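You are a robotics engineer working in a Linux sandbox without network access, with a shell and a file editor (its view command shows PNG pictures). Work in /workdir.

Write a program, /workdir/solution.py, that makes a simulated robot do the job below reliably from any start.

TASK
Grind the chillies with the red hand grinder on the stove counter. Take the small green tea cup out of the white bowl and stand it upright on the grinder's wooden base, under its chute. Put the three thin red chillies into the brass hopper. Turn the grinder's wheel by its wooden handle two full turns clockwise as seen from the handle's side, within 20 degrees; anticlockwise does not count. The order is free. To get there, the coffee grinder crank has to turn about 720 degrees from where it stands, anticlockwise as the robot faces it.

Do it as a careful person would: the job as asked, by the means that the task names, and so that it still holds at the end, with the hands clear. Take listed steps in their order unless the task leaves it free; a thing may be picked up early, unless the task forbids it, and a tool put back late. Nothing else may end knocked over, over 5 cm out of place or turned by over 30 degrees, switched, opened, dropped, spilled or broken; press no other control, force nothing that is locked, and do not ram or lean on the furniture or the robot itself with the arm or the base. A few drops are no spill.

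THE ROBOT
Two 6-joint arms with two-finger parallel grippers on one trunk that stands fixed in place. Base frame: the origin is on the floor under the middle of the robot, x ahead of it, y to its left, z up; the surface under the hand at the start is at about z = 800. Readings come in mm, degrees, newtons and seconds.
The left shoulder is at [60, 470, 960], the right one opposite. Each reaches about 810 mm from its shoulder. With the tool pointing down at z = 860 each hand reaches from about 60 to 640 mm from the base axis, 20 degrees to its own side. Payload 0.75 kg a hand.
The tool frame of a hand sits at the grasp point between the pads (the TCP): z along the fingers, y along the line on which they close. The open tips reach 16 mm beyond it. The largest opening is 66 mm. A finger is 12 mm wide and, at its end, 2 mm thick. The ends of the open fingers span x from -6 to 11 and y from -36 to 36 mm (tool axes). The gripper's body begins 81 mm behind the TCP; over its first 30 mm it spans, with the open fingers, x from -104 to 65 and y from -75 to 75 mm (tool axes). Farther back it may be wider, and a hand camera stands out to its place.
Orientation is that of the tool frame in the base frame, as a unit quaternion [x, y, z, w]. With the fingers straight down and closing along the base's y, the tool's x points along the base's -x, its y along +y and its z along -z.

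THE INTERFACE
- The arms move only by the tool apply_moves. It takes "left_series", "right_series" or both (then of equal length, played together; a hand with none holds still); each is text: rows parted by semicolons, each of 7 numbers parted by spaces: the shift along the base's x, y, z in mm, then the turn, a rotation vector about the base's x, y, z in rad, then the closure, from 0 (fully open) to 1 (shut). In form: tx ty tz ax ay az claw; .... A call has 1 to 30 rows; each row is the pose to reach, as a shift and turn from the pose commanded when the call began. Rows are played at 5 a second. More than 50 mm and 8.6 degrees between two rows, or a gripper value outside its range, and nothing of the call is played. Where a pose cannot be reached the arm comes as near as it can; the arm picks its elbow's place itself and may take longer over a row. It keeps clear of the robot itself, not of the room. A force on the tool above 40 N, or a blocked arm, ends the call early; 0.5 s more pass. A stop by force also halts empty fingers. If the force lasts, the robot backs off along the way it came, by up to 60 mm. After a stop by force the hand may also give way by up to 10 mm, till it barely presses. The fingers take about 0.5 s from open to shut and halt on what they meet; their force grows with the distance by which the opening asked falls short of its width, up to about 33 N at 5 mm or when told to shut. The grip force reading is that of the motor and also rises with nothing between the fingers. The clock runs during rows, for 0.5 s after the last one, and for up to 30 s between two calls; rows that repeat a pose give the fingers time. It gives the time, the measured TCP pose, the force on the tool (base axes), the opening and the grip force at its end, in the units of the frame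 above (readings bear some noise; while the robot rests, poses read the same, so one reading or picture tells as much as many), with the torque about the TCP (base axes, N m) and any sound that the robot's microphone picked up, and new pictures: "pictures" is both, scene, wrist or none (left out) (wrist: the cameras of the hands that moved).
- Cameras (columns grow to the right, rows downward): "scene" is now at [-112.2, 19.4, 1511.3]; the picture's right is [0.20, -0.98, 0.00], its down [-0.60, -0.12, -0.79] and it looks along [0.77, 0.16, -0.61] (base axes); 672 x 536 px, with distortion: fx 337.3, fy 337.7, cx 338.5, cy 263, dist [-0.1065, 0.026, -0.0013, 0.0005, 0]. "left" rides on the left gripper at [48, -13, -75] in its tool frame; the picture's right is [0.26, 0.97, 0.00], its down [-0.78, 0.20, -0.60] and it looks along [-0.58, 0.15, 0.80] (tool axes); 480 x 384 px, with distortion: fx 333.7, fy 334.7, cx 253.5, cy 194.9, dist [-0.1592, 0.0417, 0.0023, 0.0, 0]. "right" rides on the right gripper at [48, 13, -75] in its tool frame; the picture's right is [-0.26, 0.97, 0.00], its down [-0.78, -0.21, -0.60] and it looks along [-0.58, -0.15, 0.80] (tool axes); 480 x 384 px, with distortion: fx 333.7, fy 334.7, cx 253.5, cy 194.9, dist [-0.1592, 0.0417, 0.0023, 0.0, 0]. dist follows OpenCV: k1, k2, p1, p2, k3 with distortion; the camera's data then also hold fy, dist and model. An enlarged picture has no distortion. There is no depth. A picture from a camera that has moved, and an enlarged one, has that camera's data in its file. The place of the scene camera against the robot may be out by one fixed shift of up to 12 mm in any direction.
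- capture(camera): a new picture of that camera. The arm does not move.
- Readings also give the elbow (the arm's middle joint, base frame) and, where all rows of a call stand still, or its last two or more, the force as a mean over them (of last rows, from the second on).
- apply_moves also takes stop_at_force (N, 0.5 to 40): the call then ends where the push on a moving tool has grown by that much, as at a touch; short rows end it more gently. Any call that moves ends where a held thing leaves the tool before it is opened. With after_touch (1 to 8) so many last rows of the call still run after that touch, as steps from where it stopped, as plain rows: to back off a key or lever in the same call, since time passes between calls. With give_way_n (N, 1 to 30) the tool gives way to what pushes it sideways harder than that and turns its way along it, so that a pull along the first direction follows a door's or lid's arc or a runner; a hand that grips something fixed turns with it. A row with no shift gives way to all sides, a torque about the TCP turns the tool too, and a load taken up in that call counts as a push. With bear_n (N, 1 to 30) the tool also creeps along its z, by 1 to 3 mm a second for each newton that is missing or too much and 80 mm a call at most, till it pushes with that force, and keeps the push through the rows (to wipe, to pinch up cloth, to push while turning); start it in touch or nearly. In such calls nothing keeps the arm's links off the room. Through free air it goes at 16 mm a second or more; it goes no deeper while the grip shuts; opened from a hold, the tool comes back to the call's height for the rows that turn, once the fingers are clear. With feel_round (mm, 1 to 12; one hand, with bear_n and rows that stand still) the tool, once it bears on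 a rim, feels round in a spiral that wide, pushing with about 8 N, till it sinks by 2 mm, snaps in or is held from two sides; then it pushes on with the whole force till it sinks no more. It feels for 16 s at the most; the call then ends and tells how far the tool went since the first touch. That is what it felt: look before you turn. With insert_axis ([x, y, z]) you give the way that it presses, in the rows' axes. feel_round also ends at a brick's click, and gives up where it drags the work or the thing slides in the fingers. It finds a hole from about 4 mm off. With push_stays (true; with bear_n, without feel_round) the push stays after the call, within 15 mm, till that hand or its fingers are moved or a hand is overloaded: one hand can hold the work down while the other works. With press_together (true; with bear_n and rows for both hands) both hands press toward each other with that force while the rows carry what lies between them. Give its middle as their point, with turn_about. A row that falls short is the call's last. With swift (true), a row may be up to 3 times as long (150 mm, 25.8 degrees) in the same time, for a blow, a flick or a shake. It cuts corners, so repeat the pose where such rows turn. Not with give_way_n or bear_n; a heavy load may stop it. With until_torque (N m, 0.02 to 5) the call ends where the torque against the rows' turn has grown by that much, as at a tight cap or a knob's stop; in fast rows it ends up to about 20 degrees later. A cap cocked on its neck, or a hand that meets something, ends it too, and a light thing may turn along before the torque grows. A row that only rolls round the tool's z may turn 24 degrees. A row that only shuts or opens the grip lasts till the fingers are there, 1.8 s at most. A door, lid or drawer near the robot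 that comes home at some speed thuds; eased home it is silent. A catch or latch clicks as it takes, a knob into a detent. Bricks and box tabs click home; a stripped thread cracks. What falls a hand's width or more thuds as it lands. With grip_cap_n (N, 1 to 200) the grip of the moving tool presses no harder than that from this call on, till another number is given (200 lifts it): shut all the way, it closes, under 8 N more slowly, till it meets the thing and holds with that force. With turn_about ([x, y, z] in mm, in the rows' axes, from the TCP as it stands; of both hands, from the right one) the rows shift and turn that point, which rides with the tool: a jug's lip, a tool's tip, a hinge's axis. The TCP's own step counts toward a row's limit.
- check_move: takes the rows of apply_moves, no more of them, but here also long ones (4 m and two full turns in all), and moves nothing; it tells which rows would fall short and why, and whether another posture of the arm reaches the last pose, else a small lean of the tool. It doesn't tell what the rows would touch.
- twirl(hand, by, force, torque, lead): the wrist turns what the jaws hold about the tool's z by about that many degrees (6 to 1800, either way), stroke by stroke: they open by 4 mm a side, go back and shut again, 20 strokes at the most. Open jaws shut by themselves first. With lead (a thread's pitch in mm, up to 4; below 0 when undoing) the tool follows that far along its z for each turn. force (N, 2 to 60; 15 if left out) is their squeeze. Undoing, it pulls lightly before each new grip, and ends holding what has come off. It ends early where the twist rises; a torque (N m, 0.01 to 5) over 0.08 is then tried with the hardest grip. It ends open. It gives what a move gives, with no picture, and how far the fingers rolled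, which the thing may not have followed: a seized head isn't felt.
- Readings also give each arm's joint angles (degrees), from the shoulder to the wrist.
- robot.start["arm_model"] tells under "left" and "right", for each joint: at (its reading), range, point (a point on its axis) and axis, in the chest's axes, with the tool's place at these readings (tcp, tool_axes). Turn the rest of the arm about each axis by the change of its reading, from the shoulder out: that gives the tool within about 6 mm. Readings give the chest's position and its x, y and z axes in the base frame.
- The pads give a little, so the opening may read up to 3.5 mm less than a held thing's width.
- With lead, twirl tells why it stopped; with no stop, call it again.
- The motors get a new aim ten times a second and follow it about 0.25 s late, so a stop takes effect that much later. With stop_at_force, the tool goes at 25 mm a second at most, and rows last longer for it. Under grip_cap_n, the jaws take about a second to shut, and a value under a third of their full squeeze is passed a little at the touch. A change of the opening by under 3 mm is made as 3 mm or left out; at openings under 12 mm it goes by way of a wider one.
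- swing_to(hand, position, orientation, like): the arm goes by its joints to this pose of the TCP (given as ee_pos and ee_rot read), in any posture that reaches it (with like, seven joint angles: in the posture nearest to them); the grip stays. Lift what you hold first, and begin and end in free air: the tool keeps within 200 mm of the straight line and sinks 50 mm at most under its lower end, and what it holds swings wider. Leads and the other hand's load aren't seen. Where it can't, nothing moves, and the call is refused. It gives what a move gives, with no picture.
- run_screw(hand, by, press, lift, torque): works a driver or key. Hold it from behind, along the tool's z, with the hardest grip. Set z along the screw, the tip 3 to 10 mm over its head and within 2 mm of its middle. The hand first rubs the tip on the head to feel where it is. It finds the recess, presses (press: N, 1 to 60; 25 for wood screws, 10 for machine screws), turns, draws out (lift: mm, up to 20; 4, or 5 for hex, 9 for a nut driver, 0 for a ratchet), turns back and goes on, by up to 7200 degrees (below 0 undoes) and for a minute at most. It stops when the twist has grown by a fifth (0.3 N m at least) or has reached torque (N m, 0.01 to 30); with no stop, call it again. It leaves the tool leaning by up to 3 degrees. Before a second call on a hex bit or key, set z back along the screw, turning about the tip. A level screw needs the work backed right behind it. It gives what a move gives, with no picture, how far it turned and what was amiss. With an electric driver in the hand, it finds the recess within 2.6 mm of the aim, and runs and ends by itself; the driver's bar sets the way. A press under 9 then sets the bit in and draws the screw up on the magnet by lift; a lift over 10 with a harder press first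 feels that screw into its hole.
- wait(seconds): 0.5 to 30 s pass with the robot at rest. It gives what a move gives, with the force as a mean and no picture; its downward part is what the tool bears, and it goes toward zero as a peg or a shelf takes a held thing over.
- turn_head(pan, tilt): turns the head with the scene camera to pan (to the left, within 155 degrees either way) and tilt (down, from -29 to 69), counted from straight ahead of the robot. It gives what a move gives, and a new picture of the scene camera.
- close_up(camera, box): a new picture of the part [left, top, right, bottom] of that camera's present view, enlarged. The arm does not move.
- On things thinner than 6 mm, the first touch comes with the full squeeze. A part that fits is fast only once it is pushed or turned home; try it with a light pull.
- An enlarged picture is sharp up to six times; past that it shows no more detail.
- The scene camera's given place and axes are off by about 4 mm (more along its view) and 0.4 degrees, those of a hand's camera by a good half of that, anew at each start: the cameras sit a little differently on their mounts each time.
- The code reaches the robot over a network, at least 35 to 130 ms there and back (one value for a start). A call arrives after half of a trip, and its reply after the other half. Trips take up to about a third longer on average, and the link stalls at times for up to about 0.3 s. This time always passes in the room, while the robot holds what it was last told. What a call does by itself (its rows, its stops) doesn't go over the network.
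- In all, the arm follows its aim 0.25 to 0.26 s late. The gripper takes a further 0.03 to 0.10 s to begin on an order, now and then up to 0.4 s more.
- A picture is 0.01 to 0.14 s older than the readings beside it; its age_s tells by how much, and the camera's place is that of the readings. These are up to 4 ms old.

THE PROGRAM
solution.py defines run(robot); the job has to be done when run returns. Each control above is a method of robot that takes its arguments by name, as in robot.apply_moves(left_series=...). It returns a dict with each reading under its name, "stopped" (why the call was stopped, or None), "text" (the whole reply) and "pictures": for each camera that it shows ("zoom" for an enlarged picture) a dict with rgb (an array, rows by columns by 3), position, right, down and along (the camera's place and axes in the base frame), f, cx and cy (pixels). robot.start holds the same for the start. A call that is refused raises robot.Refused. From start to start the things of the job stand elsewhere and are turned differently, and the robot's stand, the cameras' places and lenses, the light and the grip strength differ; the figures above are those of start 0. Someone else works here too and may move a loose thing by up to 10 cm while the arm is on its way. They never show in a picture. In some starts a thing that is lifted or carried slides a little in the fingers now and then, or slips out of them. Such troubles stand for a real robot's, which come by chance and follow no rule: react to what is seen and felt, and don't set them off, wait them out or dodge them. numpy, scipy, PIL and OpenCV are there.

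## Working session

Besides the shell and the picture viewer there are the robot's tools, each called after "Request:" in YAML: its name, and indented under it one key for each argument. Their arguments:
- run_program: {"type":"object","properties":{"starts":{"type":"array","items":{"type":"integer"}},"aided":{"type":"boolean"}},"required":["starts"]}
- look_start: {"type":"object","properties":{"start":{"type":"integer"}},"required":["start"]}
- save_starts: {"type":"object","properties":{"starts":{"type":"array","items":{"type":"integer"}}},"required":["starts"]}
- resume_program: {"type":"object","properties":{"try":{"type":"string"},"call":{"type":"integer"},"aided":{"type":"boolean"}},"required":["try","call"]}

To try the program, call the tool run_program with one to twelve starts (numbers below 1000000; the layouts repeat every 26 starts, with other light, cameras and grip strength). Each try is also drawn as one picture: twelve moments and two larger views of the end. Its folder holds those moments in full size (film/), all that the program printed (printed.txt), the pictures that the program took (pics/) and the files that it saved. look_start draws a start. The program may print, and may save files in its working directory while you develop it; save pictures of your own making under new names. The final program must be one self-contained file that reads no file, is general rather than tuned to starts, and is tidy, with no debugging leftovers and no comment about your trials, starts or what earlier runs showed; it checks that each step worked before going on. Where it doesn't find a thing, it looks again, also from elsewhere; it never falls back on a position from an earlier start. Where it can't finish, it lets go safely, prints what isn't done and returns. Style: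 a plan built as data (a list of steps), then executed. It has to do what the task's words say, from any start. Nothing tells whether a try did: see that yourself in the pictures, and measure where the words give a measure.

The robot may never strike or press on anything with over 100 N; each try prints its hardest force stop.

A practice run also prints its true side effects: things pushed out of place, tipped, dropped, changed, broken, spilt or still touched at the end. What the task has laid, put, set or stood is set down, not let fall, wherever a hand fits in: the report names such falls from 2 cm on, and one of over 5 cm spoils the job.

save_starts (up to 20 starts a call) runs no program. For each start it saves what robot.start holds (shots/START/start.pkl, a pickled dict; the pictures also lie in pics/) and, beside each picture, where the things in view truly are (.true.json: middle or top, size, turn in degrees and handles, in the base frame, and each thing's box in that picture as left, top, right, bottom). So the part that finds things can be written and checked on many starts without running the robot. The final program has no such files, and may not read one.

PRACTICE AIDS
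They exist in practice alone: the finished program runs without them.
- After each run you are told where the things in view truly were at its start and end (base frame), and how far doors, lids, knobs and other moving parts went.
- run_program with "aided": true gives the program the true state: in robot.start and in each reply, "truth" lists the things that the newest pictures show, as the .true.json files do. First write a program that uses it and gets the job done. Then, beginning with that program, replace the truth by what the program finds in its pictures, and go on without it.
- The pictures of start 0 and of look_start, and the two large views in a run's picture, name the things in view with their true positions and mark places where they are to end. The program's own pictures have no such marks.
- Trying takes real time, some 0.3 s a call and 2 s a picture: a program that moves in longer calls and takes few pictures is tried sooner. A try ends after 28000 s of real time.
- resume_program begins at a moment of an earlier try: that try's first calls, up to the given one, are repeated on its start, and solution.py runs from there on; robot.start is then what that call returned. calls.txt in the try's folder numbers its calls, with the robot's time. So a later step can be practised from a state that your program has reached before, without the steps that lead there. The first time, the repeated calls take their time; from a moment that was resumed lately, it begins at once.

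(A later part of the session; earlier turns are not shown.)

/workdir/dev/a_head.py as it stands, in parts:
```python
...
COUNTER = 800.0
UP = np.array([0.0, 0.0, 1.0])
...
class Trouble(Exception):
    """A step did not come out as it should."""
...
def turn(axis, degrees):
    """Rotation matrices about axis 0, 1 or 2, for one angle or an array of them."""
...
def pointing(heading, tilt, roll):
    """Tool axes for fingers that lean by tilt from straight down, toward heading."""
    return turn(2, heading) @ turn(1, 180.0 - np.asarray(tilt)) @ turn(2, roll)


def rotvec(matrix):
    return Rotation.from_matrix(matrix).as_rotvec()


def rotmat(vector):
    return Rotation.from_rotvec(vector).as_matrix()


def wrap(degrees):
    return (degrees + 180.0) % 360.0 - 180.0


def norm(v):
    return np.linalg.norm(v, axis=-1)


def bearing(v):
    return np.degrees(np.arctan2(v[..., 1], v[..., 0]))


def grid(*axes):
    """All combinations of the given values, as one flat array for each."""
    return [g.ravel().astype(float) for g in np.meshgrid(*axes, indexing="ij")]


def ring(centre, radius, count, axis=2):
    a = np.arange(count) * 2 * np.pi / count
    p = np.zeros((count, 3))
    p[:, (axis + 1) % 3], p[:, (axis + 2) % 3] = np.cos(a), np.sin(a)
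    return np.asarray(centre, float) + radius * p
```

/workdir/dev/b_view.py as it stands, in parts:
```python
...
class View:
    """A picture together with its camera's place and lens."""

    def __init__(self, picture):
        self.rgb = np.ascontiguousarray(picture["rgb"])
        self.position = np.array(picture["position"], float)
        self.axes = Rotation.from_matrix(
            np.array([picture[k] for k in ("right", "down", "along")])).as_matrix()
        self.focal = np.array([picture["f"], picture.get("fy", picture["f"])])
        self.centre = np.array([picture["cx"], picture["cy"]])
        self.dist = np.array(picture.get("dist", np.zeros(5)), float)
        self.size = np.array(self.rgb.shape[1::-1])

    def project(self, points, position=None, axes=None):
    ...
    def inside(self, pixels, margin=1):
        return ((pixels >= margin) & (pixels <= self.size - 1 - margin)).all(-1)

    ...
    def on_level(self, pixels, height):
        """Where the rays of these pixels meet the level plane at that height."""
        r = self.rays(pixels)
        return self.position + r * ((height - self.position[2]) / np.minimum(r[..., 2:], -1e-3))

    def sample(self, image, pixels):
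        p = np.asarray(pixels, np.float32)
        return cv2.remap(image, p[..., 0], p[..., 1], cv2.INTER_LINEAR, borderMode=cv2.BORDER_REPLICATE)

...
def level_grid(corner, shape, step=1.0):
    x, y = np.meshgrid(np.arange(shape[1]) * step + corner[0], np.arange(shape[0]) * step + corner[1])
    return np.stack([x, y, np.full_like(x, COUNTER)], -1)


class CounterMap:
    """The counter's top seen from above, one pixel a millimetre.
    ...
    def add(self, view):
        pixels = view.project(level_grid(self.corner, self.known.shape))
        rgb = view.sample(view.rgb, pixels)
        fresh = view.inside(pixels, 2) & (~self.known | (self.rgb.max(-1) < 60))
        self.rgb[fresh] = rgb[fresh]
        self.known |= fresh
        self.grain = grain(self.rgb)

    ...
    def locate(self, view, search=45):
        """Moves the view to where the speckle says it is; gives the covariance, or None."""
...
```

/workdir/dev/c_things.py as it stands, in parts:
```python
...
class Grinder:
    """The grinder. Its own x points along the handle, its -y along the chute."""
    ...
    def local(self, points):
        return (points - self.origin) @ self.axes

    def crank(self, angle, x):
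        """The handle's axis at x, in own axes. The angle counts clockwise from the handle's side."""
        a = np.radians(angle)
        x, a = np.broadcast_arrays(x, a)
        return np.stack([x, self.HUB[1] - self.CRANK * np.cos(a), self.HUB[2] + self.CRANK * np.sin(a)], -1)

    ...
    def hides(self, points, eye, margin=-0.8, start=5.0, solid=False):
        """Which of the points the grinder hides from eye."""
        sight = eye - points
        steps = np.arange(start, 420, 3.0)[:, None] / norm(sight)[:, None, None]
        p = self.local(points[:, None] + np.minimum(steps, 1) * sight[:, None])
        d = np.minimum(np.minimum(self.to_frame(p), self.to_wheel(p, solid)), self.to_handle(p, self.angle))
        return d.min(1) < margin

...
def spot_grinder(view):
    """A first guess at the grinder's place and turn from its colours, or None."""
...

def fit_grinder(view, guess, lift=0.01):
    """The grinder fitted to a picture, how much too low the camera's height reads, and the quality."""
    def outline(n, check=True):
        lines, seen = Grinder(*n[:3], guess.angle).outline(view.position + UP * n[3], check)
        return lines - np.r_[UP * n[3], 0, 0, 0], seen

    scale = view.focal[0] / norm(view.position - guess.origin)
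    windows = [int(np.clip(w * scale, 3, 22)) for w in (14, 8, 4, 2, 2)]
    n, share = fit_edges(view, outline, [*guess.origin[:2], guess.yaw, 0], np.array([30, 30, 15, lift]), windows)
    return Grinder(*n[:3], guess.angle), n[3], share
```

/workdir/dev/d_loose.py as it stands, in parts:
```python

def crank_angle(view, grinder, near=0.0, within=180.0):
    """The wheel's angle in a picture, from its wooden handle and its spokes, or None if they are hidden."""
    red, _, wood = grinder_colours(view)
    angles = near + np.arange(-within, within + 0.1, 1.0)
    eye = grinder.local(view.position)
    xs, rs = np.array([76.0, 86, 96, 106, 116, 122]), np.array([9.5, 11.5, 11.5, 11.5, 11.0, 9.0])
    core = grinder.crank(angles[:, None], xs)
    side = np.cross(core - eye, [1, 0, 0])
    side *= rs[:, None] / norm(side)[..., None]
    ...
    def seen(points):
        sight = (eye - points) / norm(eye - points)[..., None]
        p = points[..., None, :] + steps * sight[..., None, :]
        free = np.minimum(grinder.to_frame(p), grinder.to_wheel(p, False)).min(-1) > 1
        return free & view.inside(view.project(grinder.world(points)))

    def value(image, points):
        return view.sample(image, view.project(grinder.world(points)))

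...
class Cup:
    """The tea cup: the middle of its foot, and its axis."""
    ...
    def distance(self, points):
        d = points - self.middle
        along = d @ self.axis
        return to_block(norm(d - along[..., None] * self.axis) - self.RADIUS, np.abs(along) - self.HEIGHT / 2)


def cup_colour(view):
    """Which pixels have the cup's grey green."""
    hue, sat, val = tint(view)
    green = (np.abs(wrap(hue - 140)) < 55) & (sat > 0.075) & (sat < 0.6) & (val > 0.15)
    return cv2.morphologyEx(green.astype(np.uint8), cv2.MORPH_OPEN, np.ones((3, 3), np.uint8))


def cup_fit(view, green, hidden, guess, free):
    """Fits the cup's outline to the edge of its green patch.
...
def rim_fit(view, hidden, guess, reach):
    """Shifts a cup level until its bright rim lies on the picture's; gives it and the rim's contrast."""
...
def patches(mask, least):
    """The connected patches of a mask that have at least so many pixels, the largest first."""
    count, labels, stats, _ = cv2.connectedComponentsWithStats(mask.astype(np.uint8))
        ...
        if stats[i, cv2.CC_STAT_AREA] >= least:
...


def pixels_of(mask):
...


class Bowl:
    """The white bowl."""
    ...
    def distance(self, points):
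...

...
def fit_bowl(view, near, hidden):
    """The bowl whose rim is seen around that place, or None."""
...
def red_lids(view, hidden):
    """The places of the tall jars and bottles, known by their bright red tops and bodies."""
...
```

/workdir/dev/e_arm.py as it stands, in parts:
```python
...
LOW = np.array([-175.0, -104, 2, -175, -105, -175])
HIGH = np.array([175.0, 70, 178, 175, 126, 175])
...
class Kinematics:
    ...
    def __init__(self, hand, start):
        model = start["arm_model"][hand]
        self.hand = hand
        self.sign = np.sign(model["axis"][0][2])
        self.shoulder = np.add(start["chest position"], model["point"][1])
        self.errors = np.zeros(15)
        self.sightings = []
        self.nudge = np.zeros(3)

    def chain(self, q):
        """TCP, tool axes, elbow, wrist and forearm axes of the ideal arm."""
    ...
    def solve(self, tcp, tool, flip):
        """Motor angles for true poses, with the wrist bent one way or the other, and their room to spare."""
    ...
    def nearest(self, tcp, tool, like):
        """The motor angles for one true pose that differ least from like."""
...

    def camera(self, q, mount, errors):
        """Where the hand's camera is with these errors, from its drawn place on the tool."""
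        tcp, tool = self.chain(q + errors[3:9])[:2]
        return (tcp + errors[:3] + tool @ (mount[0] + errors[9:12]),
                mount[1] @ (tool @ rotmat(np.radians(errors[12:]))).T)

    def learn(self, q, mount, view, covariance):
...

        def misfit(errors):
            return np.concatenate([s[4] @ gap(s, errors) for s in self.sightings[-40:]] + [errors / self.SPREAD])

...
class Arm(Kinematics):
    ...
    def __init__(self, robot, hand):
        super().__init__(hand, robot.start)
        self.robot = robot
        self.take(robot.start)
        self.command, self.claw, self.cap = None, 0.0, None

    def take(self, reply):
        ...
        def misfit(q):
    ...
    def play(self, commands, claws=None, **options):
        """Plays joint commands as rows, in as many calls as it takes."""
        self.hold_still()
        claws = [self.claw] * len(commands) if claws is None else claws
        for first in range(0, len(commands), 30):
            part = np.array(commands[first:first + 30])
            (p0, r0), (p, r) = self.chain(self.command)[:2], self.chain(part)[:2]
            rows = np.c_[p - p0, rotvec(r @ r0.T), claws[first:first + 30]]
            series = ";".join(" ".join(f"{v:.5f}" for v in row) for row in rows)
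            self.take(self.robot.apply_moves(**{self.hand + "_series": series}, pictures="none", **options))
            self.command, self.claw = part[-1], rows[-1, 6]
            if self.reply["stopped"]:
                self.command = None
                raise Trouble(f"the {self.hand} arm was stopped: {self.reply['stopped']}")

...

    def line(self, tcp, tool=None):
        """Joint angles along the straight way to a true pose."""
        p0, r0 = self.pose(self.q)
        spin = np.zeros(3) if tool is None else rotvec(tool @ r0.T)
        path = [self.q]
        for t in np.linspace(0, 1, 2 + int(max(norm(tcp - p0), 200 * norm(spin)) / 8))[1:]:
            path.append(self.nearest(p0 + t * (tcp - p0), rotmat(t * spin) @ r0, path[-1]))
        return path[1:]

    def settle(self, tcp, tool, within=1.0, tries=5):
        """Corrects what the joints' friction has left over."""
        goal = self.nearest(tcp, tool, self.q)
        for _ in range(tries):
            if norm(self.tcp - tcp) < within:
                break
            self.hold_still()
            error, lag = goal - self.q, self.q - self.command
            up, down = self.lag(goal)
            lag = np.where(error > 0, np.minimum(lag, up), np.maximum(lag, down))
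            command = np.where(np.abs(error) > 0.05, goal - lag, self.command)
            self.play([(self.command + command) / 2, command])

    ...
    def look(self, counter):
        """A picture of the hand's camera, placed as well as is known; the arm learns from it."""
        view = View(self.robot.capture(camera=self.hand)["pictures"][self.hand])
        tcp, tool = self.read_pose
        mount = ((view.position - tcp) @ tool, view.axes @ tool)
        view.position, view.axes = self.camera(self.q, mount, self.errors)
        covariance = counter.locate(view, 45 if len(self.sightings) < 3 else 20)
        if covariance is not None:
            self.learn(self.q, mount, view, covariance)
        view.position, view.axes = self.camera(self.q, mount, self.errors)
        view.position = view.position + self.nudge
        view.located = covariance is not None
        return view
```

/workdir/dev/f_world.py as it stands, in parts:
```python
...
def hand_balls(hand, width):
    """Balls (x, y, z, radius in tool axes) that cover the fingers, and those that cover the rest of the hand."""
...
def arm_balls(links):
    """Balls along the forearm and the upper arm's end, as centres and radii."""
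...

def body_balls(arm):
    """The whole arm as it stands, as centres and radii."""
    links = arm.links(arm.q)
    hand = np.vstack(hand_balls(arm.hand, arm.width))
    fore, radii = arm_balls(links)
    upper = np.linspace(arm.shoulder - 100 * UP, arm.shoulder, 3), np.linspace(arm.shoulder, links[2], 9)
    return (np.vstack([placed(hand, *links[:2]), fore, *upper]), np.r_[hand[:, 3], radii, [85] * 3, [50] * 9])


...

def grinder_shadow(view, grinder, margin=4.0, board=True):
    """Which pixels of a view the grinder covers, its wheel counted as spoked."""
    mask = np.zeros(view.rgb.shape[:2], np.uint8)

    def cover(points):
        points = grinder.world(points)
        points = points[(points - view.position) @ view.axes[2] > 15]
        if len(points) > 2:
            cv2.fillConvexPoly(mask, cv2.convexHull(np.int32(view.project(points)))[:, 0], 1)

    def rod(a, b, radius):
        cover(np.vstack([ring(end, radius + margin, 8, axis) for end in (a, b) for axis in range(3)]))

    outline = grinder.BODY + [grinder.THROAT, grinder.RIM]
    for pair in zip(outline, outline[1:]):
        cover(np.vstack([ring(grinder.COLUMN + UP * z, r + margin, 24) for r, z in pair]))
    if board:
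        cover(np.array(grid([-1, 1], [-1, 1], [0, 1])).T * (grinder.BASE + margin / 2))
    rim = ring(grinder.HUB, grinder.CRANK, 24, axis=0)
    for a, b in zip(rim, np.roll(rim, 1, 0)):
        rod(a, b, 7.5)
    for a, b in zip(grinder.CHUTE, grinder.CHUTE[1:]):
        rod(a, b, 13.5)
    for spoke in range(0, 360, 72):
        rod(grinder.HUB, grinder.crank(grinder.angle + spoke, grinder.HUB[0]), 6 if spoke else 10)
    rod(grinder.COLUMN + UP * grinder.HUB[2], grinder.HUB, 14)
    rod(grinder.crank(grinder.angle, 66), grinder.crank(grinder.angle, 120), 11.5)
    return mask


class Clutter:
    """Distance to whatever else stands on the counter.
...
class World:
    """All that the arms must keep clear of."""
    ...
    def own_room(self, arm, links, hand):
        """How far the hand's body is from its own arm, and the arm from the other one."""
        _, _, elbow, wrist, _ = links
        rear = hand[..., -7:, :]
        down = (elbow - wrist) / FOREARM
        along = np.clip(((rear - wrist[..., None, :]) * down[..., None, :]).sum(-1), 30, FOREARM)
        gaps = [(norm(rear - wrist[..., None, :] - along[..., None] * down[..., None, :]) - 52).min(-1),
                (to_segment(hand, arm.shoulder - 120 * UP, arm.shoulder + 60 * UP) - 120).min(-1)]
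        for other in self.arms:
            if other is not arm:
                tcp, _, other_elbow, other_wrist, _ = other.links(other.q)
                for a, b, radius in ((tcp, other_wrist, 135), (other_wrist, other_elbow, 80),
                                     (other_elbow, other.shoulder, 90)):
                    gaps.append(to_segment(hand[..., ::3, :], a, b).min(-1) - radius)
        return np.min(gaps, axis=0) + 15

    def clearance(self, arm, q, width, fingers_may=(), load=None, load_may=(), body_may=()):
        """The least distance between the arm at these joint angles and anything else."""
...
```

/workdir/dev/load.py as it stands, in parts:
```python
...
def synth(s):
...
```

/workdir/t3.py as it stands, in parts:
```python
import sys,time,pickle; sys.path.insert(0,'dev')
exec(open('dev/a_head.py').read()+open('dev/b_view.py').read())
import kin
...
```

View /workdir/m0.png

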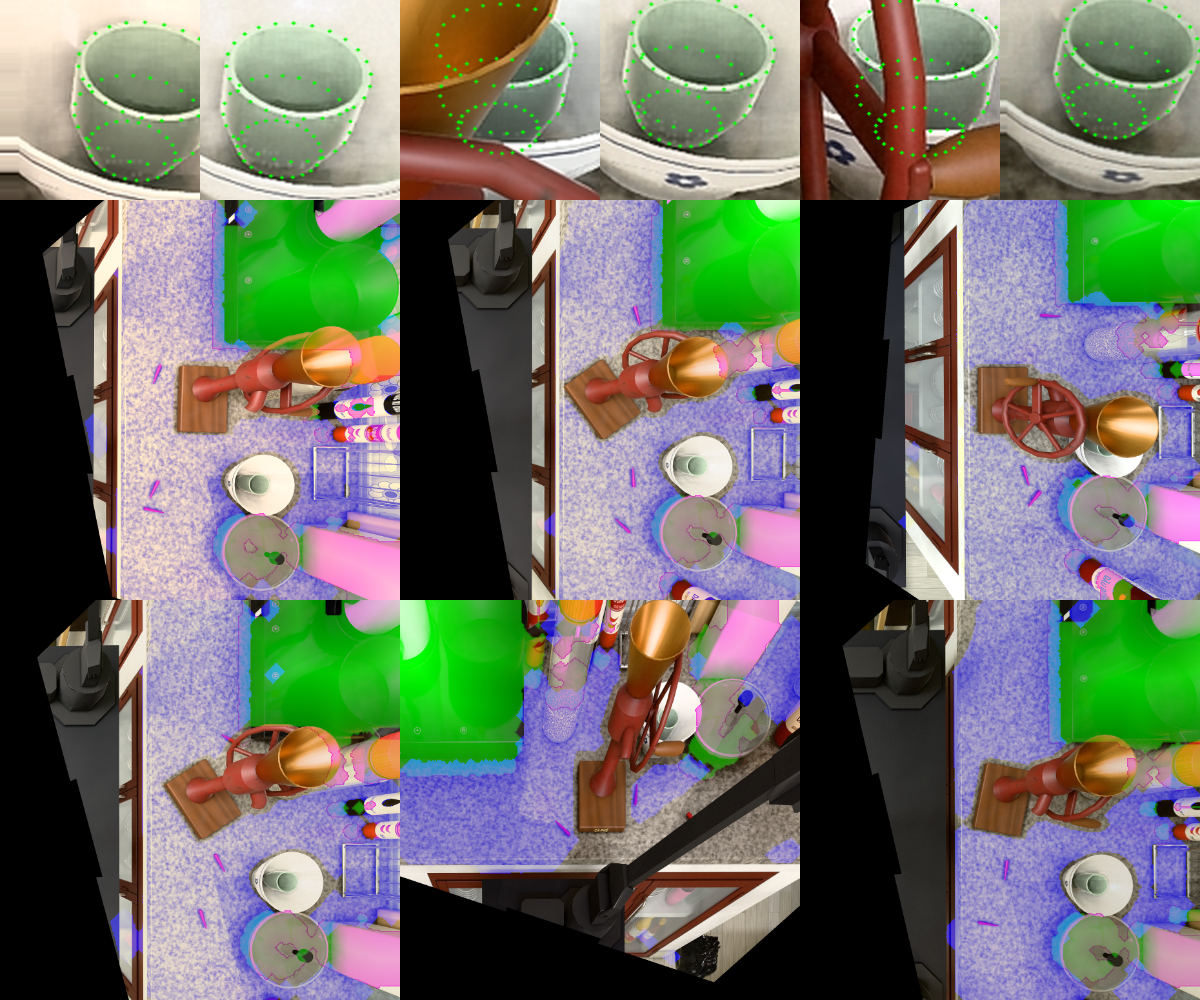

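```bash
cd /workdir; python3 - <<'E'
def sub(f,a,b):
    s=open(f).read(); assert s.count(a)==1,(f,a,s.count(a)); open(f,'w').write(s.replace(a,b))
def between(f,a,b,new):
    s=open(f).read(); i=s.index(a); j=s.index(b,i); open(f,'w').write(s[:i]+new+s[j:])
between('dev/f_world.py','def body_balls','def grinder_shadow','''def body_balls(arm, q):
    """The whole arm at these joint angles, as centres and radii."""
    links = arm.links(q)
    hand = np.vstack(hand_balls(arm.hand, arm.width))
    fore, radii = arm_balls(links)
    upper = np.linspace(arm.shoulder - 100 * UP, arm.shoulder, 3), np.linspace(arm.shoulder, links[2], 9)
    return (np.vstack([placed(hand, *links[:2]), fore, *upper]), np.r_[hand[:, 3], radii, [85] * 3, [50] * 9])


def ball_shadow(view, centres, radii):
    """Which pixels of a view these balls cover."""
    mask = np.zeros(view.rgb.shape[:2], np.uint8)
    for pixel, radius, depth in zip(view.project(centres), radii, (centres - view.position) @ view.axes[2]):
        if depth > 2 * radius:
            cv2.circle(mask, tuple(map(int, pixel)), int(radius * view.focal[0] / depth), 1, -1)
    return mask


def arm_shadow(view, arms):
    """Which pixels of a view the arms cover; a hand's camera sees only its own fingers."""
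    if view.arm:
        fingers = hand_balls(view.arm.hand, view.arm.width)[0]
        halves = (ball_shadow(view, placed(half, *view.arm.pose(view.arm.q)), half[:, 3] + 2)
                  for half in np.split(fingers, 2))
        return np.max([filled(half, pixels_of(half)) for half in halves], axis=0)
    centres, radii = (np.concatenate(v) for v in zip(*(body_balls(arm, arm.q) for arm in arms)))
    return ball_shadow(view, centres, 1.15 * radii + 10)


def filled(mask, pixels):
    """The mask, with the convex hull of these pixels drawn into it."""
    if len(pixels) > 2:
        cv2.fillConvexPoly(mask, cv2.convexHull(np.int32(pixels))[:, 0], 1)
    return mask


''')
sub('dev/f_world.py','''        points = points[(points - view.position) @ view.axes[2] > 15]
        if len(points) > 2:
            cv2.fillConvexPoly(mask, cv2.convexHull(np.int32(view.project(points)))[:, 0], 1)
''','''        filled(mask, view.project(points[(points - view.position) @ view.axes[2] > 15]))
''')
sub('dev/f_world.py','other.links(other.q)','other.links(other.rest)')
sub('dev/b_view.py','''    def __init__(self, picture):
''','''    def __init__(self, picture, arm=None):
        self.arm = arm
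''')
sub('dev/e_arm.py','''        view = View(self.robot.capture(camera=self.hand)["pictures"][self.hand])
        tcp, tool = self.read_pose
        mount = ((view.position - tcp) @ tool, view.axes @ tool)
        view.position, view.axes = self.camera(self.q, mount, self.errors)
        covariance = counter.locate(view, 45 if len(self.sightings) < 3 else 20)
        if covariance is not None:
            self.learn(self.q, mount, view, covariance)
        view.position, view.axes = self.camera(self.q, mount, self.errors)
        view.position = view.position + self.nudge
        view.located = covariance is not None
        return view
''','''        view = View(self.robot.capture(camera=self.hand)["pictures"][self.hand], self)
        view.position, view.axes = self.camera(self.q, self.errors)
        covariance = counter.locate(view, 45 if len(self.sightings) < 3 else 20)
        if covariance is not None:
            self.learn(self.q, view, covariance)
        view.position, view.axes = self.camera(self.q, self.errors)
        view.position = view.position + self.nudge
        return view
''')
between('dev/e_arm.py','    def camera(self','        def misfit(errors)','''    def camera(self, q, errors):
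        """Where the hand's camera is with these errors."""
        tcp, tool = self.chain(q + errors[3:9])[:2]
        return (tcp + errors[:3] + tool @ (self.lens + errors[9:12]),
                self.lens_axes @ (tool @ rotmat(np.radians(errors[12:]))).T)

    def learn(self, q, view, covariance):
        """Takes in one sighting of the camera's true place, and fits the errors to all of them."""
        slack = np.diag([0.9 ** 2] * 3 + [0.15 ** 2] * 3)
        weight = np.linalg.cholesky(np.linalg.inv(covariance + slack)).T
        self.sightings.append((q, view.position, view.axes, weight))

        def gap(sighting, errors):
            position, axes = self.camera(sighting[0], errors)
            return np.r_[sighting[1] - position, np.degrees(rotvec(sighting[2].T @ axes))]

''')
sub('dev/e_arm.py','s[4] @ gap','s[3] @ gap')
sub('dev/e_arm.py','''        self.errors = np.zeros(15)
''','''        tool, view = Rotation.from_quat(start[hand + "_ee_rot"]).as_matrix(), View(start["pictures"][hand])
        self.lens, self.lens_axes = (view.position - start[hand + "_ee_pos"]) @ tool, view.axes @ tool
        self.rest = np.delete(np.array(start[hand + "_joint angles"], float), 2)
        self.errors = np.zeros(15)
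''')
sub('dev/e_arm.py','''        self.command, self.claw, self.cap = None, 0.0, None
''','''        self.command, self.claw = None, 0.0
''')
between('dev/e_arm.py','    def line(self','    def settle(self','''    def line(self, tcp, tool):
        """Joint angles along the straight way to a true pose."""
        p0, r0 = self.pose(self.q)
        spin, path = rotvec(tool @ r0.T), [self.q]
        for t in np.linspace(0, 1, 2 + int(max(norm(tcp - p0), 200 * norm(spin)) / 8))[1:]:
            path.append(self.nearest(p0 + t * (tcp - p0), rotmat(t * spin) @ r0, path[-1]))
        if norm(self.pose(path[-1])[0] - tcp) > 4 or (path < LOW - 3).any() or (path > HIGH + 3).any():
            raise Trouble(f"the {self.hand} arm does not reach that far")
        return path[1:]

''')
# handle angle with a mask
sub('dev/d_loose.py','def crank_angle(view, grinder, near','def crank_angle(view, hidden, grinder, near')
sub('dev/d_loose.py','''        return free & view.inside(view.project(grinder.world(points)))
''','''        return free & view.inside(view.project(grinder.world(points))) & (value(hidden, points) == 0)
''')
sub('dev/c_things.py','def fit_grinder(view, guess, lift=0.01):','def fit_grinder(view, hidden, guess, lift=0.01):')
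sub('dev/c_things.py','''        return lines - np.r_[UP * n[3], 0, 0, 0], seen
''','''        lines[:, 2] -= n[3]
        return lines, check and seen & (view.sample(hidden, view.project(lines[None, :, :3]))[0] == 0)
''')
E
cat > dev/g_scene.py <<'E'

# ---------------------------------------------------------------- finding things

class Scene:
    """Keeps the picture of the world up to date from what the cameras show."""

    def __init__(self, robot, arms):
        self.robot, self.arms = robot, arms
        self.wide, self.lift = View(robot.start["pictures"]["scene"]), 0.0
        self.world = self.counter = self.unseen = None

    def placed(self, picture):
        view = View(picture)
        view.position = view.position + self.lift * UP
        return view

    def whole(self):
        self.wide = self.placed(self.robot.capture(camera="scene")["pictures"]["scene"])
        return self.wide

    def crop(self, pixel, half):
        half = np.minimum(np.array([half, 0.8 * half]), self.wide.size / 2 - 1)
        pixel = np.clip(pixel, half, self.wide.size - 1 - half)
        box = [int(v) for v in (*(pixel - half), *(pixel + half))]
        return self.placed(self.robot.close_up(camera="scene", box=box)["pictures"]["zoom"])

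    def zoom(self, point, half):
        """An enlarged picture that reaches so many millimetres to either side of a point."""
        return self.crop(self.wide.project(point), half * self.wide.focal[0] / norm(point - self.wide.position))

    def tiles(self, centre):
        """Enlarged pictures that cover the counter around a place."""
        half = 250 * self.wide.focal[0] / norm(centre - self.wide.position)
        return [self.crop(self.wide.project(centre) + half * np.array(at), half)
                for at in zip(*grid([0, -1.85, 1.85], [0.65, -0.75]))]

    def turn_head(self, pan, tilt):
        self.wide = self.placed(self.robot.turn_head(pan=float(pan), tilt=float(tilt))["pictures"]["scene"])

    def face_grinder(self):
        """Turns the head to the grinder, looking around for it if need be."""
        grinder = spot_grinder(self.wide)
        for pan in (0, 55, -55, 110, -110):
            if grinder is None:
                self.turn_head(pan, 38)
                grinder = spot_grinder(self.wide)
        if grinder is None:
            raise Trouble("the grinder is nowhere to be seen")
        sight = grinder.origin + 60 * UP - self.wide.position
        self.turn_head(bearing(sight), np.degrees(np.arctan2(-sight[2], norm(sight[:2]))))
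        return grinder

    def survey(self, grinder):
        """Maps the counter around the grinder and all that stands on it."""
        view = self.zoom(grinder.origin + 130 * UP, 240)
        for guess in (grinder, None):
            guess = guess or spot_grinder(self.whole()) or grinder
            grinder, lift, share = fit_grinder(view, arm_shadow(view, self.arms), guess, 10)
            if share > 0.5:
                break
        else:
            raise Trouble("the grinder is not seen well enough")
        self.lift += lift
        for v in (view, self.wide):
            v.position = v.position + lift * UP
        self.world = world = World(grinder, None, self.arms)
        self.counter = CounterMap(grinder.origin)
        views = self.tiles(grinder.origin)
        for v in [view] + views:
            self.counter.add(v)
        spots = level_grid(self.counter.corner + 2, np.array(self.counter.known.shape) // 4, 4)
        world.jars = red_lids(self.wide, self.hidden(self.wide))
        world.clutter = Clutter(self.counter, self.wide.position, self.out_of_sight(self.wide, spots))
        if self.find_cup(views) and world.bowl:
            world.clutter = Clutter(self.counter, self.wide.position, self.out_of_sight(self.wide, spots))
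        self.find_chillies(views)

    def hidden(self, view):
        return arm_shadow(view, self.arms) | grinder_shadow(view, self.world.grinder)

    def out_of_sight(self, view, spots):
        """Which spots of the counter the view does not show."""
        mask, pixels = self.hidden(view), view.project(spots)
        if self.world.bowl:
            hoops = self.world.bowl.hoops()
            filled(mask, view.project(hoops[(hoops - view.position) @ view.axes[2] > 15]))
        return (view.sample(cv2.dilate(mask, np.ones((5, 5), np.uint8)), pixels) > 0) | ~view.inside(pixels)

    def floor(self, point):
        """The height of what a thing at this place would stand on."""
        world = self.world
        if world.bowl and norm((point - world.bowl.centre)[:2]) < 55:
            return COUNTER + Bowl.FLOOR
        return COUNTER + Grinder.BASE[2] * (np.abs(world.grinder.local(point)) < Grinder.BASE)[:2].all()

    def cups_in(self, view):
        """The cups that the green patches of a view may be, each with the quality of its fit."""
        hidden = arm_shadow(view, self.arms) | grinder_shadow(view, self.world.grinder, 2.0, board=False)
        for patch in patches(cup_colour(view) & ~hidden, 150):
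            spot = view.on_level(pixels_of(patch).mean(0), COUNTER + 38)
            size = np.sqrt(patch.sum()) * ((spot - view.position) @ view.axes[2]) / view.focal[0]
            if not 20 < size < 85 or not 0 < self.world.clutter.depth(spot) < World.BACK:
                continue
            cup = Cup([*spot[:2], self.floor(spot) if self.world.bowl else COUNTER + Bowl.FLOOR])
            cup, share = cup_fit(view, patch, hidden, cup, np.array([50, 50, 0.01, 0.01, 0.01, 0.01]))
            cup, contrast = rim_fit(view, hidden, cup, 12)
            if share > 0.5 and contrast > 0.11:
                yield share * contrast * min(size, 55), cup, view, hidden

    def find_cup(self, views):
        """Looks for the cup and its bowl in these views; tells whether it was there."""
        found = [fit for view in views for fit in self.cups_in(view)]
        if not found:
            return False
        world = self.world
        _, world.cup, view, hidden = max(found, key=lambda fit: fit[0])
        if world.bowl is None:
            view = self.zoom(world.cup.middle, 150)
            world.bowl = fit_bowl(view, world.cup.foot, self.hidden(view))
        return True

    def find_chillies(self, views):
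        """Brings the list of chillies on the counter up to date for the parts that these views show."""
        world, found = self.world, []
        for view in views:
            found += [c for c in find_chillies(view, self.hidden(view))
                      if 0 < world.clutter.depth(c.middle) < 400 and norm(c.middle - world.grinder.origin) < 700]
            for old in list(world.chillies):
                if not self.out_of_sight(view, ring(old.middle, 24, 8)[None]).any():
                    world.chillies.remove(old)
        kept = []
        for chilli in sorted(found + world.chillies, key=lambda c: not c.whole):
            if all(other.distance(chilli.middle) > (4 if chilli.whole else 16) for other in kept):
                kept.append(chilli)
        world.chillies = kept

    def check_grinder(self):
        """Looks whether the grinder is where it was; tells whether it has moved."""
        old = self.world.grinder
        view = self.zoom(old.origin + 130 * UP, 240)
        hidden = arm_shadow(view, self.arms)
        new, _, share = fit_grinder(view, hidden, old)
        if share < 0.5:
            guess = spot_grinder(self.whole())
            if guess is not None:
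                guess.angle = old.angle
                view = self.zoom(guess.origin + 130 * UP, 240)
                new, _, share = fit_grinder(view, arm_shadow(view, self.arms), guess)
        moved = share >= 0.5 and norm(new.origin - old.origin) + 2 * abs(wrap(new.yaw - old.yaw)) > 7
        if moved:
            self.world.grinder = new
        return moved
E
cat > dev/h_plan.py <<'E'

# ---------------------------------------------------------------- choosing poses

NEVER = 1e6


def strain(gap, spare, least=3.0):
    """The cost of a pose, from its distance to other things and to the arm's limits."""
    cost = (np.maximum(22 - gap, 0) / 7) ** 2 + (np.maximum(16 - spare, 0) / 9) ** 2
    return np.where((gap > least) & (spare > 1), cost, NEVER)


def rate(world, arm, places, tools, width, least=3.0, **allowed):
    """Joint angles and cost for each way of bending the wrist and each candidate.

    A candidate is one orientation of the tool and a few places that it passes in a row."""
    q, spare = (np.array(v) for v in zip(*(arm.solve(places, tools[:, None], flip) for flip in (1, -1))))
    spare = np.minimum(spare, 2 * (np.abs(q[..., 4]) - 9)).min(-1)
    good = (spare > 1) & (np.abs(np.diff(q, axis=2)).max((2, 3), initial=0) < 60)
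    gap = np.zeros(good.shape)
    if good.any():
        gap[good] = world.clearance(arm, q[good], width, **allowed).min(-1)
    return q, strain(gap, spare, least)


def travel(q, start):
    """A small cost for getting from start to these joint angles."""
    return np.abs(q - start) @ np.array([3, 3, 3, 6, 5, 2]) / 1000


def vantage(world, arm, spots, ranges=(230, 300), tilts=(0, 20, 40)):
    """The cost and joint angles of the best pose from which the hand's camera sees these spots."""
    heading, tilt, roll, away = grid(np.arange(0, 360, 30), tilts, np.arange(0, 360, 45), ranges)
    axes = pointing(heading, tilt, roll)
    lens = spots.mean(0) - axes[..., 2] * away[:, None]
    tools = axes @ turn(0, 14) @ arm.lens_axes
    q, cost = rate(world, arm, (lens - tools @ arm.lens)[:, None], tools, OPENING, least=24)
    cost = cost + travel(q[:, :, 0], arm.q) + tilt / 100
    for flip, i in np.array(np.unravel_index(np.argsort(cost, axis=None)[:60], cost.shape)).T:
        if cost[flip, i] < NEVER:
            cost[flip, i] += 6 * world.grinder.hides(spots, lens[i], 4.0, 12.0).mean() - 100
    flip, i = np.unravel_index(cost.argmin(), cost.shape)
    return cost[flip, i] + 100, q[flip, i, 0]


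class Grasp:
    """One way for an arm to take or to leave a thing: an orientation and the places from afar to the end."""

    def __init__(self, arm, q, places, tool, cost):
        self.arm, self.q, self.places, self.tool, self.cost = arm, q, places, tool, cost


def cheapest(arm, q, cost, places, tools):
    flip, i = np.unravel_index(cost.argmin(), cost.shape)
    return Grasp(arm, q[flip, i], places[i], tools[i], cost[flip, i])


def balls_in_hand(points, radius, tcp, tool):
    return np.c_[(points - tcp) @ tool, np.full(len(points), radius)]


def cup_load(cup, tcp, tool):
    hoops = np.vstack([ring(UP * 36, 21, 8), ring(UP * 9, 13, 6)])
    return balls_in_hand(cup.foot + hoops @ cup.axes.T, 9.0, tcp, tool)


def cup_ways(cup, heading, tilt, roll):
    """Orientations and places that bring the open fingers round a cup: from above, then level."""
    tools = cup.axes @ pointing(heading, tilt, roll)
    ahead = turn(2, heading)[..., 0] @ cup.axes.T * cup.upright
    end = cup.foot + 37 * cup.axis - 3 * tools[..., 2]
    near = end - 18 * ahead - 18 * tools[..., 2] * (not cup.upright)
    return np.stack([near - 60 * tools[..., 2], near - 28 * tools[..., 2], near, end], 1), tools


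def cup_moves(world, arm, cup, foot):
    """The best pair of grasps by which this arm takes the cup and stands it at foot."""
    headings, tilts, rolls = np.arange(0, 360, 10), np.arange(0, 66, 5), (0, 180)
    tilt, roll, heading = grid(tilts, rolls, headings)
    shape, sides = (2, -1, len(headings)), []
    for target, rise in ((cup, 75 if world.bowl and world.bowl.distance(cup.middle) < 45 else 25), (Cup(foot), 12)):
        places, tools = cup_ways(target, heading, tilt, roll)
        places = np.concatenate([places, places[:, -1:] + rise * UP], 1)
        q, cost = rate(world, arm, places, tools, OPENING, least=1.0, fingers_may=("cup",), body_may=("cup",))
        if not sides:
            cost = cost + travel(q[:, :, 0], arm.q)
        sides.append((q, cost, places, tools))
    total = sum(side[1].reshape(shape).min(-1) for side in sides)
    flip, hold = np.unravel_index(total.argmin(), total.shape)
    other = np.full(total.shape, NEVER)
    other[flip, hold] = 0
    other = np.repeat(other, len(headings), axis=1)
    return [cheapest(arm, q, cost + other, places, tools) for q, cost, places, tools in sides]


CHILLI_OPENING = 34.0


def chilli_ways(chilli, tilt, roll, lean):
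    """Orientations and places that bring the finger tips down on both sides of a chilli's thick half."""
    tools = turn(2, bearing(chilli.way)) @ turn(0, lean) @ pointing(0, tilt, roll)
    tips = hand_balls("left", 14.0)[0]
    lowest = (placed(tips, np.zeros(3), tools)[..., 2] - tips[:, 3]).min(-1)
    end = chilli.middle - 5 * chilli.way - tools @ np.array([2.5, 0, 11.0])
    end[:, 2] = COUNTER + 1.0 - lowest
    far = end - tools @ np.array([-15.0, 0, 62])
    return np.stack([far, end - 25 * tools[..., 2], end, end + 35 * UP], 1), tools


def chilli_grasp(world, arm, chilli):
    tilt, roll, lean = grid(np.arange(-50, 51, 10), (0, 180), (0, -8, 8))
    places, tools = chilli_ways(chilli, tilt, roll, lean)
    q, cost = rate(world, arm, places, tools, CHILLI_OPENING, fingers_may=("counter",))
    cost = cost + travel(q[:, :, 0], arm.q) + (tilt / 30) ** 2 + np.abs(lean) / 4
    return cheapest(arm, q, cost, places, tools)


def chilli_load(chilli, tcp, tool):
    return balls_in_hand(chilli.middle + np.outer(np.linspace(-26, 26, 5), chilli.way), 4.0, tcp, tool)


def hopper_drop(world, arm, load):
    """The best way to lay the chilli that is held like this into the hopper."""
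    heading, tilt, roll, height = grid(np.arange(0, 360, 20), np.arange(0, 51, 10), np.arange(0, 360, 30),
                                       (216, 224, 234, 246))
    tools = pointing(heading, tilt, roll)
    end = world.grinder.world(Grinder.COLUMN) + height[:, None] * UP - tools @ load[:, :3].mean(0)
    back = UP - tools[..., 2]
    places = end[:, None] + np.array([48.0, 20, 0])[:, None] * back[:, None]
    q, cost = rate(world, arm, places, tools, 22.0, load=load - (0, 0, 0, 10))
    return cheapest(arm, q, cost + travel(q[:, :, 0], arm.q) + ((height - 216) / 12) ** 2, places, tools)


def free_spots(world, room):
    """Places on the bare counter with room around them, those between the arms first."""
    x, y = grid(np.arange(-600, 601, 30), np.arange(-600, 601, 30))
    spots = world.grinder.origin + np.c_[x, y, 0 * x]
    gap = world.distance(spots + 12 * UP, ("counter",))
    for chilli in world.chillies:
        gap = np.minimum(gap, chilli.distance(spots))
    good = (gap > room) & (world.clutter.depth(spots) > 70) & (world.clutter.depth(spots) < 300)
    far = np.max([norm(spots - arm.shoulder) for arm in world.arms], axis=0) - 0.7 * np.minimum(gap, 110)
    return spots[good][np.argsort(far[good])]


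class Strokes:
    """All the ways to hold the crank's handle, and a run of strokes by them that turns it to an angle."""

    STEP, OPENING, BACK = 10, 48.0, 45.0

    def __init__(self, world):
        self.grinder = world.grinder
        self.skew, self.side, self.along, self.offset = grid(np.arange(-30, 91, 15), (0, 180), (100, 112),
                                                             np.arange(0, 360, 15))
        self.angles = self.grinder.angle + np.arange(0, 360, self.STEP)
        ways = np.arange(len(self.skew))[:, None]
        tcp, tools = self.pose(ways, self.angles)
        tcp, tools = tcp.reshape(-1, 1, 3), tools.reshape(-1, 3, 3)
        shape, tables = (2, len(ways), len(self.angles)), []
        allowed = dict(fingers_may=("handle",), body_may=("handle",))
        for arm in world.arms:
            q, hold = rate(world, arm, tcp, tools, 24.0, **allowed)
            good, end = (hold < NEVER).any(0), np.full(hold.shape, NEVER)
            places = tcp[good] - np.array([self.BACK, 20, 0])[:, None] * tools[good, None, :, 2]
            end[:, good] = rate(world, arm, places, tools[good], self.OPENING, **allowed)[1]
            tables.append((q.reshape(shape + (6,)), hold.reshape(shape), end.reshape(shape)))
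        self.q, self.hold, self.end = (np.array(table) for table in zip(*tables))
        self.hold += (3 * np.sin(np.radians(self.offset)) ** 4)[:, None]

    def pose(self, way, angle):
        """The TCP and the tool's axes for a way of holding the handle when the crank is at that angle."""
        grinder = self.grinder
        tool = grinder.axes @ turn(0, 90 - angle + self.offset[way]) @ pointing(180, self.skew[way], self.side[way])
        return grinder.world(grinder.crank(angle, self.along[way])) - tool @ np.array([2.5, 0, 0]), tool

    def plan(self, start, goal):
        """Strokes as (arm's number, flip, way, first angle, last angle), or None if there are none."""
        count = len(self.angles)
        first = int(round((start - self.angles[0]) / self.STEP))
        length = max(1, int(round((goal - start) / self.STEP)))
        hold, end = self.hold.reshape(-1, count), self.end.reshape(-1, count)
        q = self.q.reshape(-1, count, 6)
        jump = np.abs(q - np.roll(q, 1, 1)).max(-1) > 30
        best = {0: (0.0, [])}
        for a in range(length):
            if a not in best:
                continue
            i = (first + a) % count
            worst = hold[:, i]
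            for b in range(a + 1, min(a + 20, length) + 1):
                j = (first + b) % count
                worst = np.maximum(worst, hold[:, j] + NEVER * jump[:, j])
                cost = 6 + worst * (1 + (b - a) / 12) + (end[:, i] + end[:, j]) / 2
                k = cost.argmin()
                if cost[k] > NEVER / 3:
                    continue
                stroke = (*np.unravel_index(k, self.hold.shape[:3]), start + a * self.STEP,
                          goal if b == length else start + b * self.STEP)
                if best[a][0] + cost[k] < best.get(b, (NEVER,))[0]:
                    best[b] = (best[a][0] + cost[k], best[a][1] + [stroke])
        return best.get(length, (NEVER, None))
E
cat > t10.py <<'E'
exec(open('dev/load.py').read())
import sys
for s in map(int,sys.argv[1:]):
    W=synth(s);g=W.grinder;t=time.time();o='%2d yaw %4d'%(s,g.yaw)
    for arm in W.arms:
        a,b=cup_moves(W,arm,W.cup,g.world(g.CUP_SPOT))
        o+=' %s:'%arm.hand[0]+(' cup %.1f+%.1f t%.0f'%(a.cost,b.cost,np.degrees(np.arccos(-a.tool[2,2]))) if a.cost+b.cost<NEVER else ' cup -')
    W.cup=Cup(g.world(g.CUP_SPOT));o+=' | ch'
    for c in W.chillies:
        G=[chilli_grasp(W,arm,c) for arm in W.arms];o+=' '+'/'.join('%.0f'%x.cost if x.cost<NEVER else '-' for x in G)
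    G=min(G,key=lambda x:x.cost);L=chilli_load(c,G.places[2],G.tool)
    D=[hopper_drop(W,arm,L) for arm in W.arms];o+=' hop '+'/'.join('%.0f(%.0f)'%(x.cost,x.places[-1][2]) if x.cost<NEVER else '-' for x in D)
    t1=time.time();S=Strokes(W);c,p=S.plan(0,720)
    o+=' | %.0f '%c+(' '.join('%s%d:%d/%d'%('RL'[k[0]],k[4],S.skew[k[2]],S.offset[k[2]]) for k in p) if p else '')
    print(o,'t %.0f %.0f'%(t1-t,time.time()-t1),flush=True)
E
(OMP_NUM_THREADS=1 python3 t10.py $(seq 0 12) > o1.txt 2>&1 &  OMP_NUM_THREADS=1 python3 t10.py $(seq 13 25) > o2.txt 2>&1; wait); cat o1.txt o2.txt
```

```text
 0 yaw   -2 r: cup - l: cup - | ch 1/5 -/1 1/- hop -/7(1046) | 1000000  t 1 0
 1 yaw   36 r: cup 10.4+5.2 t35 l: cup - | ch 2/- -/3 1/- hop -/2(1037) | 55 L70:30/210 L120:0/330 L210:45/15 L280:30/135 L420:30/195 L500:15/315 L580:15/45 L720:30/150 t 1 2
 2 yaw  -90 r: cup - l: cup - | ch 1/- -/1 1/7 hop -/12(1048) | 69 R150:75/165 R220:60/150 R280:45/180 R410:60/210 R580:60/150 R640:45/180 R720:60/210 t 1 4
 3 yaw  -47 r: cup 10.4+5.5 t35 l: cup - | ch 1/- -/1 1/- hop -/5(1049) | 82 R80:45/30 R160:30/135 R220:30/180 R280:30/210 R340:30/255 R420:45/0 R490:45/120 R560:30/165 R650:30/210 R720:45/270 t 1 3
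 4 yaw  -90 r: cup - l: cup - | ch -/- -/1 1/- hop -/- | 47 R170:75/165 R220:60/150 R280:45/180 R410:60/195 R560:60/165 R610:45/165 R720:60/195 t 1 5
 5 yaw  -30 r: cup 9.5+5.3 t35 l: cup - | ch 1/- -/2 1/- hop 13(1060)/9(1060) | 132 R70:15/15 R140:15/120 L200:-30/15 R270:15/210 R330:15/255 R390:15/330 R460:15/60 R500:30/135 L560:-30/15 R630:15/210 R690:15/255 R720:15/330 t 1 1
 6 yaw   -9 r: cup - l: cup - | ch 0/- -/1 1/- hop -/12(1058) | 194 R60:0/15 R100:0/75 L160:-15/315 L210:-15/30 L240:0/75 L270:0/105 R310:15/255 R360:0/300 R420:0/15 R460:0/75 L520:-15/315 L570:-15/30 L600:0/75 L630:0/105 R670:15/255 R720:0/300 t 1 1
 7 yaw -149 r: cup - l: cup - | ch 1/- 12/1 2/- hop 6(1046)/- | 24 R130:75/180 R320:75/180 R520:75/180 R720:75/180 t 1 8
 8 yaw  -90 r: cup 9.5+5.7 t35 l: cup - | ch 1/- -/2 2/- hop -/14(1062) | 41 R190:60/165 R230:45/150 R350:45/180 R550:60/165 R590:45/150 R720:45/180 t 1 6
 9 yaw  180 r: cup - l: cup - | ch 1/- -/2 1/- hop 9(1060)/- | 24 R160:60/180 R330:60/180 R520:60/180 R720:60/180 t 1 10
10 yaw  -90 r: cup - l: cup - | ch 0/- -/1 -/- hop -/- | 47 R170:75/165 R220:60/150 R280:45/180 R410:60/195 R560:60/165 R610:45/165 R720:60/195 t 1 5
11 yaw  -98 r: cup 9.5+6.0 t35 l: cup - | ch 1/- -/1 1/- hop -/- | 44 R190:60/165 R250:30/150 R410:45/195 R560:75/150 R590:45/150 R720:45/180 t 1 6
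12 yaw -105 r: cup 9.4+5.8 t35 l: cup - | ch 1/- -/1 0/- hop 15(1060)/- | 24 R120:60/180 R320:60/180 R520:60/180 R720:60/180 t 1 6
13 yaw  -93 r: cup - l: cup - | ch 1/- -/1 1/- hop 15(1060)/13(1060) | 24 R120:45/180 R320:60/180 R520:60/180 R720:60/180 t 1 6
14 yaw  -42 r: cup - l: cup - | ch 0/- -/1 1/- hop 14(1061)/14(1061) | 102 R80:30/30 R160:30/135 R230:30/180 R280:30/210 R340:15/255 R420:30/0 R510:30/120 R590:30/180 R640:30/210 R680:30/240 R720:15/315 t 1 2
15 yaw  -29 r: cup 10.4+5.3 t35 l: cup - | ch 1/- -/0 1/- hop -/6(1048) | 134 R70:30/30 R140:15/120 L200:-30/15 R270:15/210 R330:15/255 R400:30/345 R470:15/75 L500:-15/330 L560:-30/15 R630:15/210 R690:15/255 R720:15/330 t 1 2
16 yaw  -74 r: cup 9.4+5.2 t35 l: cup - | ch 1/- -/- 2/- hop 7(1046)/- | 30 R130:75/180 R300:30/180 R490:90/180 R660:30/180 R720:90/180 t 1 5
17 yaw  -68 r: cup 9.5+5.4 t35 l: cup - | ch 1/- -/1 8/- hop 10(1047)/13(1059) | 32 R160:75/180 R310:45/180 R510:75/180 R640:45/180 R720:75/210 t 1 5
18 yaw  -23 r: cup 11.9+5.2 t35 l: cup - | ch 1/- -/1 1/7 hop 15(1060)/9(1060) | 1000000  t 1 1
19 yaw   33 r: cup - l: cup - | ch 1/- -/5 3/12 hop -/2(1038) | 75 L60:45/225 L160:0/315 L230:0/60 L280:30/150 L380:30/180 L420:30/210 L520:0/315 L590:0/60 L640:30/150 L720:30/180 t 1 2
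20 yaw    0 r: cup - l: cup 9.7+5.3 t35 | ch -/1 -/1 -/- hop -/2(1036) | 54 L110:30/30 L240:45/165 L320:30/210 L390:60/330 L490:0/45 L650:30/180 L720:15/255 t 1 3
21 yaw  -90 r: cup - l: cup - | ch 5/- -/1 2/- hop -/14(1062) | 51 R150:75/165 R220:60/150 R270:45/180 R440:75/210 R580:60/150 R620:45/180 R720:60/210 t 1 5
22 yaw -118 r: cup - l: cup - | ch 0/- -/0 1/11 hop 14(1061)/14(1061) | 24 R120:30/0 R320:75/180 R520:75/180 R720:60/180 t 1 8
23 yaw  -12 r: cup 9.5+5.2 t35 l: cup - | ch 1/- -/- 1/- hop -/2(1037) | 143 R50:15/15 R80:15/60 L170:-15/345 L220:0/75 L270:15/105 R300:15/255 R340:15/285 R390:15/345 R430:15/45 L520:-15/330 L580:0/75 L630:15/105 R670:15/255 R720:0/300 t 2 2
24 yaw -154 r: cup - l: cup - | ch 0/- -/1 1/- hop 8(1046)/- | 24 R130:75/180 R320:75/180 R520:75/180 R720:75/180 t 1 9
25 yaw  -47 r: cup - l: cup - | ch 1/- -/1 2/- hop 16(1061)/13(1061) | 115 R70:45/30 R130:30/120 R160:30/150 R210:30/180 R270:30/210 R330:30/255 R400:45/345 R470:30/75 R520:30/150 R570:30/180 R620:30/210 R670:30/240 R720:30/300 t 1 2
```

```bash
cd /workdir; cat > t11.py <<'E'
exec(open('dev/load.py').read())
import sys
def table(W,arm,target,rise):
    tilts=np.arange(0,91,5);tilt,roll,heading=grid(tilts,(0,180),np.arange(0,360,10))
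    places,tools=cup_ways(target,heading,tilt,roll);places=np.concatenate([places,places[:,-1:]+rise*UP],1)
    best=np.full(len(tilt),-99.)
    for flip in (1,-1):
        q,sp=arm.solve(places,tools[:,None],flip);ok=sp.min(1)>0
        if ok.any(): best[ok]=np.maximum(best[ok],W.clearance(arm,q[ok],66,fingers_may=('cup',),body_may=('cup',)).min(1))
    b=best.reshape(len(tilts),2,-1).max(-1).T
    return ' '.join(''.join('.' if v<-90 else '=' if v<-8 else '-' if v<0 else '%d'%min(9,v//2) for v in r) for r in b)
for s in range(26):
    W=synth(s);g=W.grinder;arm=W.arms[s==20]
    print('%2d %4d d%3d pick %s  place %s'%(s,g.yaw,norm((W.cup.foot-arm.shoulder)[:2]),table(W,arm,W.cup,75),table(W,arm,Cup(g.world(g.CUP_SPOT)),12)), ' L',table(W,W.arms[1],Cup(g.world(g.CUP_SPOT)),12))
E
python3 t11.py
```

```text
 0   -2 d691 pick .......0--========= .......0--=========  place ..........9999962-= ..........4771=====  L =====--3699999962-= ========-14771=====
 1   36 d691 pick .......0--========= .......0--=========  place ....=--2699999962-= ....-----14771=====  L =======-146777542-= =========-2671=====
 2  -90 d691 pick .......0--========= .......0--=========  place ......==--5789962-= ......==--4671=====  L =====--2699999962-= =======--14771=====
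 3  -47 d691 pick .......0--========= .......0--=========  place .====--2699999962-= .===-----14771=====  L =====--2699999962-= =======--14751=====
 4  -90 d708 pick ........--========= ........--=========  place ....==-2699999962-= ....===--14771=====  L .====--2699999962-= .======--14771=====
 5  -30 d641 pick ....4320--========= ....5320--=========  place =====--2699999962-= ====-----14771=====  L ..===--2699999862-= ..======-14761=====
 6   -9 d708 pick ........--========= ........--=========  place =====--2699999962-= ====-----14771=====  L ....===1468888762-= ....=====-3771=====
 7 -149 d641 pick ....4320--========= ....5320--=========  place ==========--13462-= ==========--11=====  L .====--2699999962-= .======--14771=====
 8  -90 d664 pick ......20--========= ......20--=========  place ..===--2699999962-= ..=====--14771=====  L =====--2699999962-= =======--14771=====
 9  180 d732 pick ..........========= ..........=========  place ...================ ...================  L ...==--2699999962-= ...====--14771=====
10  -90 d708 pick ........--========= ........--=========  place ....==-2699999962-= ....===--14771=====  L .====--2699999962-= .======--14771=====
11  -98 d641 pick ....4320--========= ....5320--=========  place ...===-2689999962-= ...====--14771=====  L .====--2699999962-= .======--14771=====
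12 -105 d667 pick ......20--========= ......20--=========  place ..===--2699999962-= ..=====--14771=====  L ..===--2699999962-= ..=====--14771=====
13  -93 d708 pick ........--========= ........--=========  place .====--2699999962-= .=====---14771=====  L =====--3699999962-= =======--14771=====
14  -42 d708 pick ........--========= ........--=========  place =====--3699999962-= ====-----14771=====  L ....=--3699999962-= ....====-14771=====
15  -29 d691 pick .......0--========= .......0--=========  place =====--2699999962-= ====-----14771=====  L =====--2699999962-= ========-14620=====
16  -74 d603 pick ..554320--========= ..665320--=========  place =====--2699999862-= ====-----14771=====  L ....=--2699999752-= ....===--14771=====
17  -68 d665 pick ......20--========= ......20--=========  place =====--2699999962-= ====-----14751=====  L .====--2699999762-= .======--14771=====
18  -23 d691 pick .......0--========= .......0--=========  place =====--3699999962-= ====-----14771=====  L .====--3699999962-= .=======-14771=====
19   33 d691 pick .......0--========= .......0--=========  place ........699999862-= ........-14771=====  L =====--2688887752-= =========-3771=====
20    0 d608 pick ..554320--========= ..665320--=========  place =====--2699999962-= =======--14771=====  L =====--2699999962-= =======--14771=====
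21  -90 d733 pick ..........========= ..........=========  place ......==-35799962-= ......==-14671=====  L =====--2699999962-= =======--14771=====
22 -118 d733 pick ..........========= ..........=========  place ..======--2457962-= ..======--132-=====  L =====--2699999962-= =======--14771=====
23  -12 d622 pick ...54320--========= ...65320--=========  place .====--3699999962-= .===-----14771=====  L =====--3699999962-= ========-1462======
24 -154 d667 pick ......20--========= ......20--=========  place ===========--1202-= ===========--0=====  L ..===--2699999962-= ..=====--14771=====
25  -47 d753 pick ...........======== ...........========  place =====--2699999962-= ====-----14771=====  L ....=--2699999962-= ....====-14771=====
```

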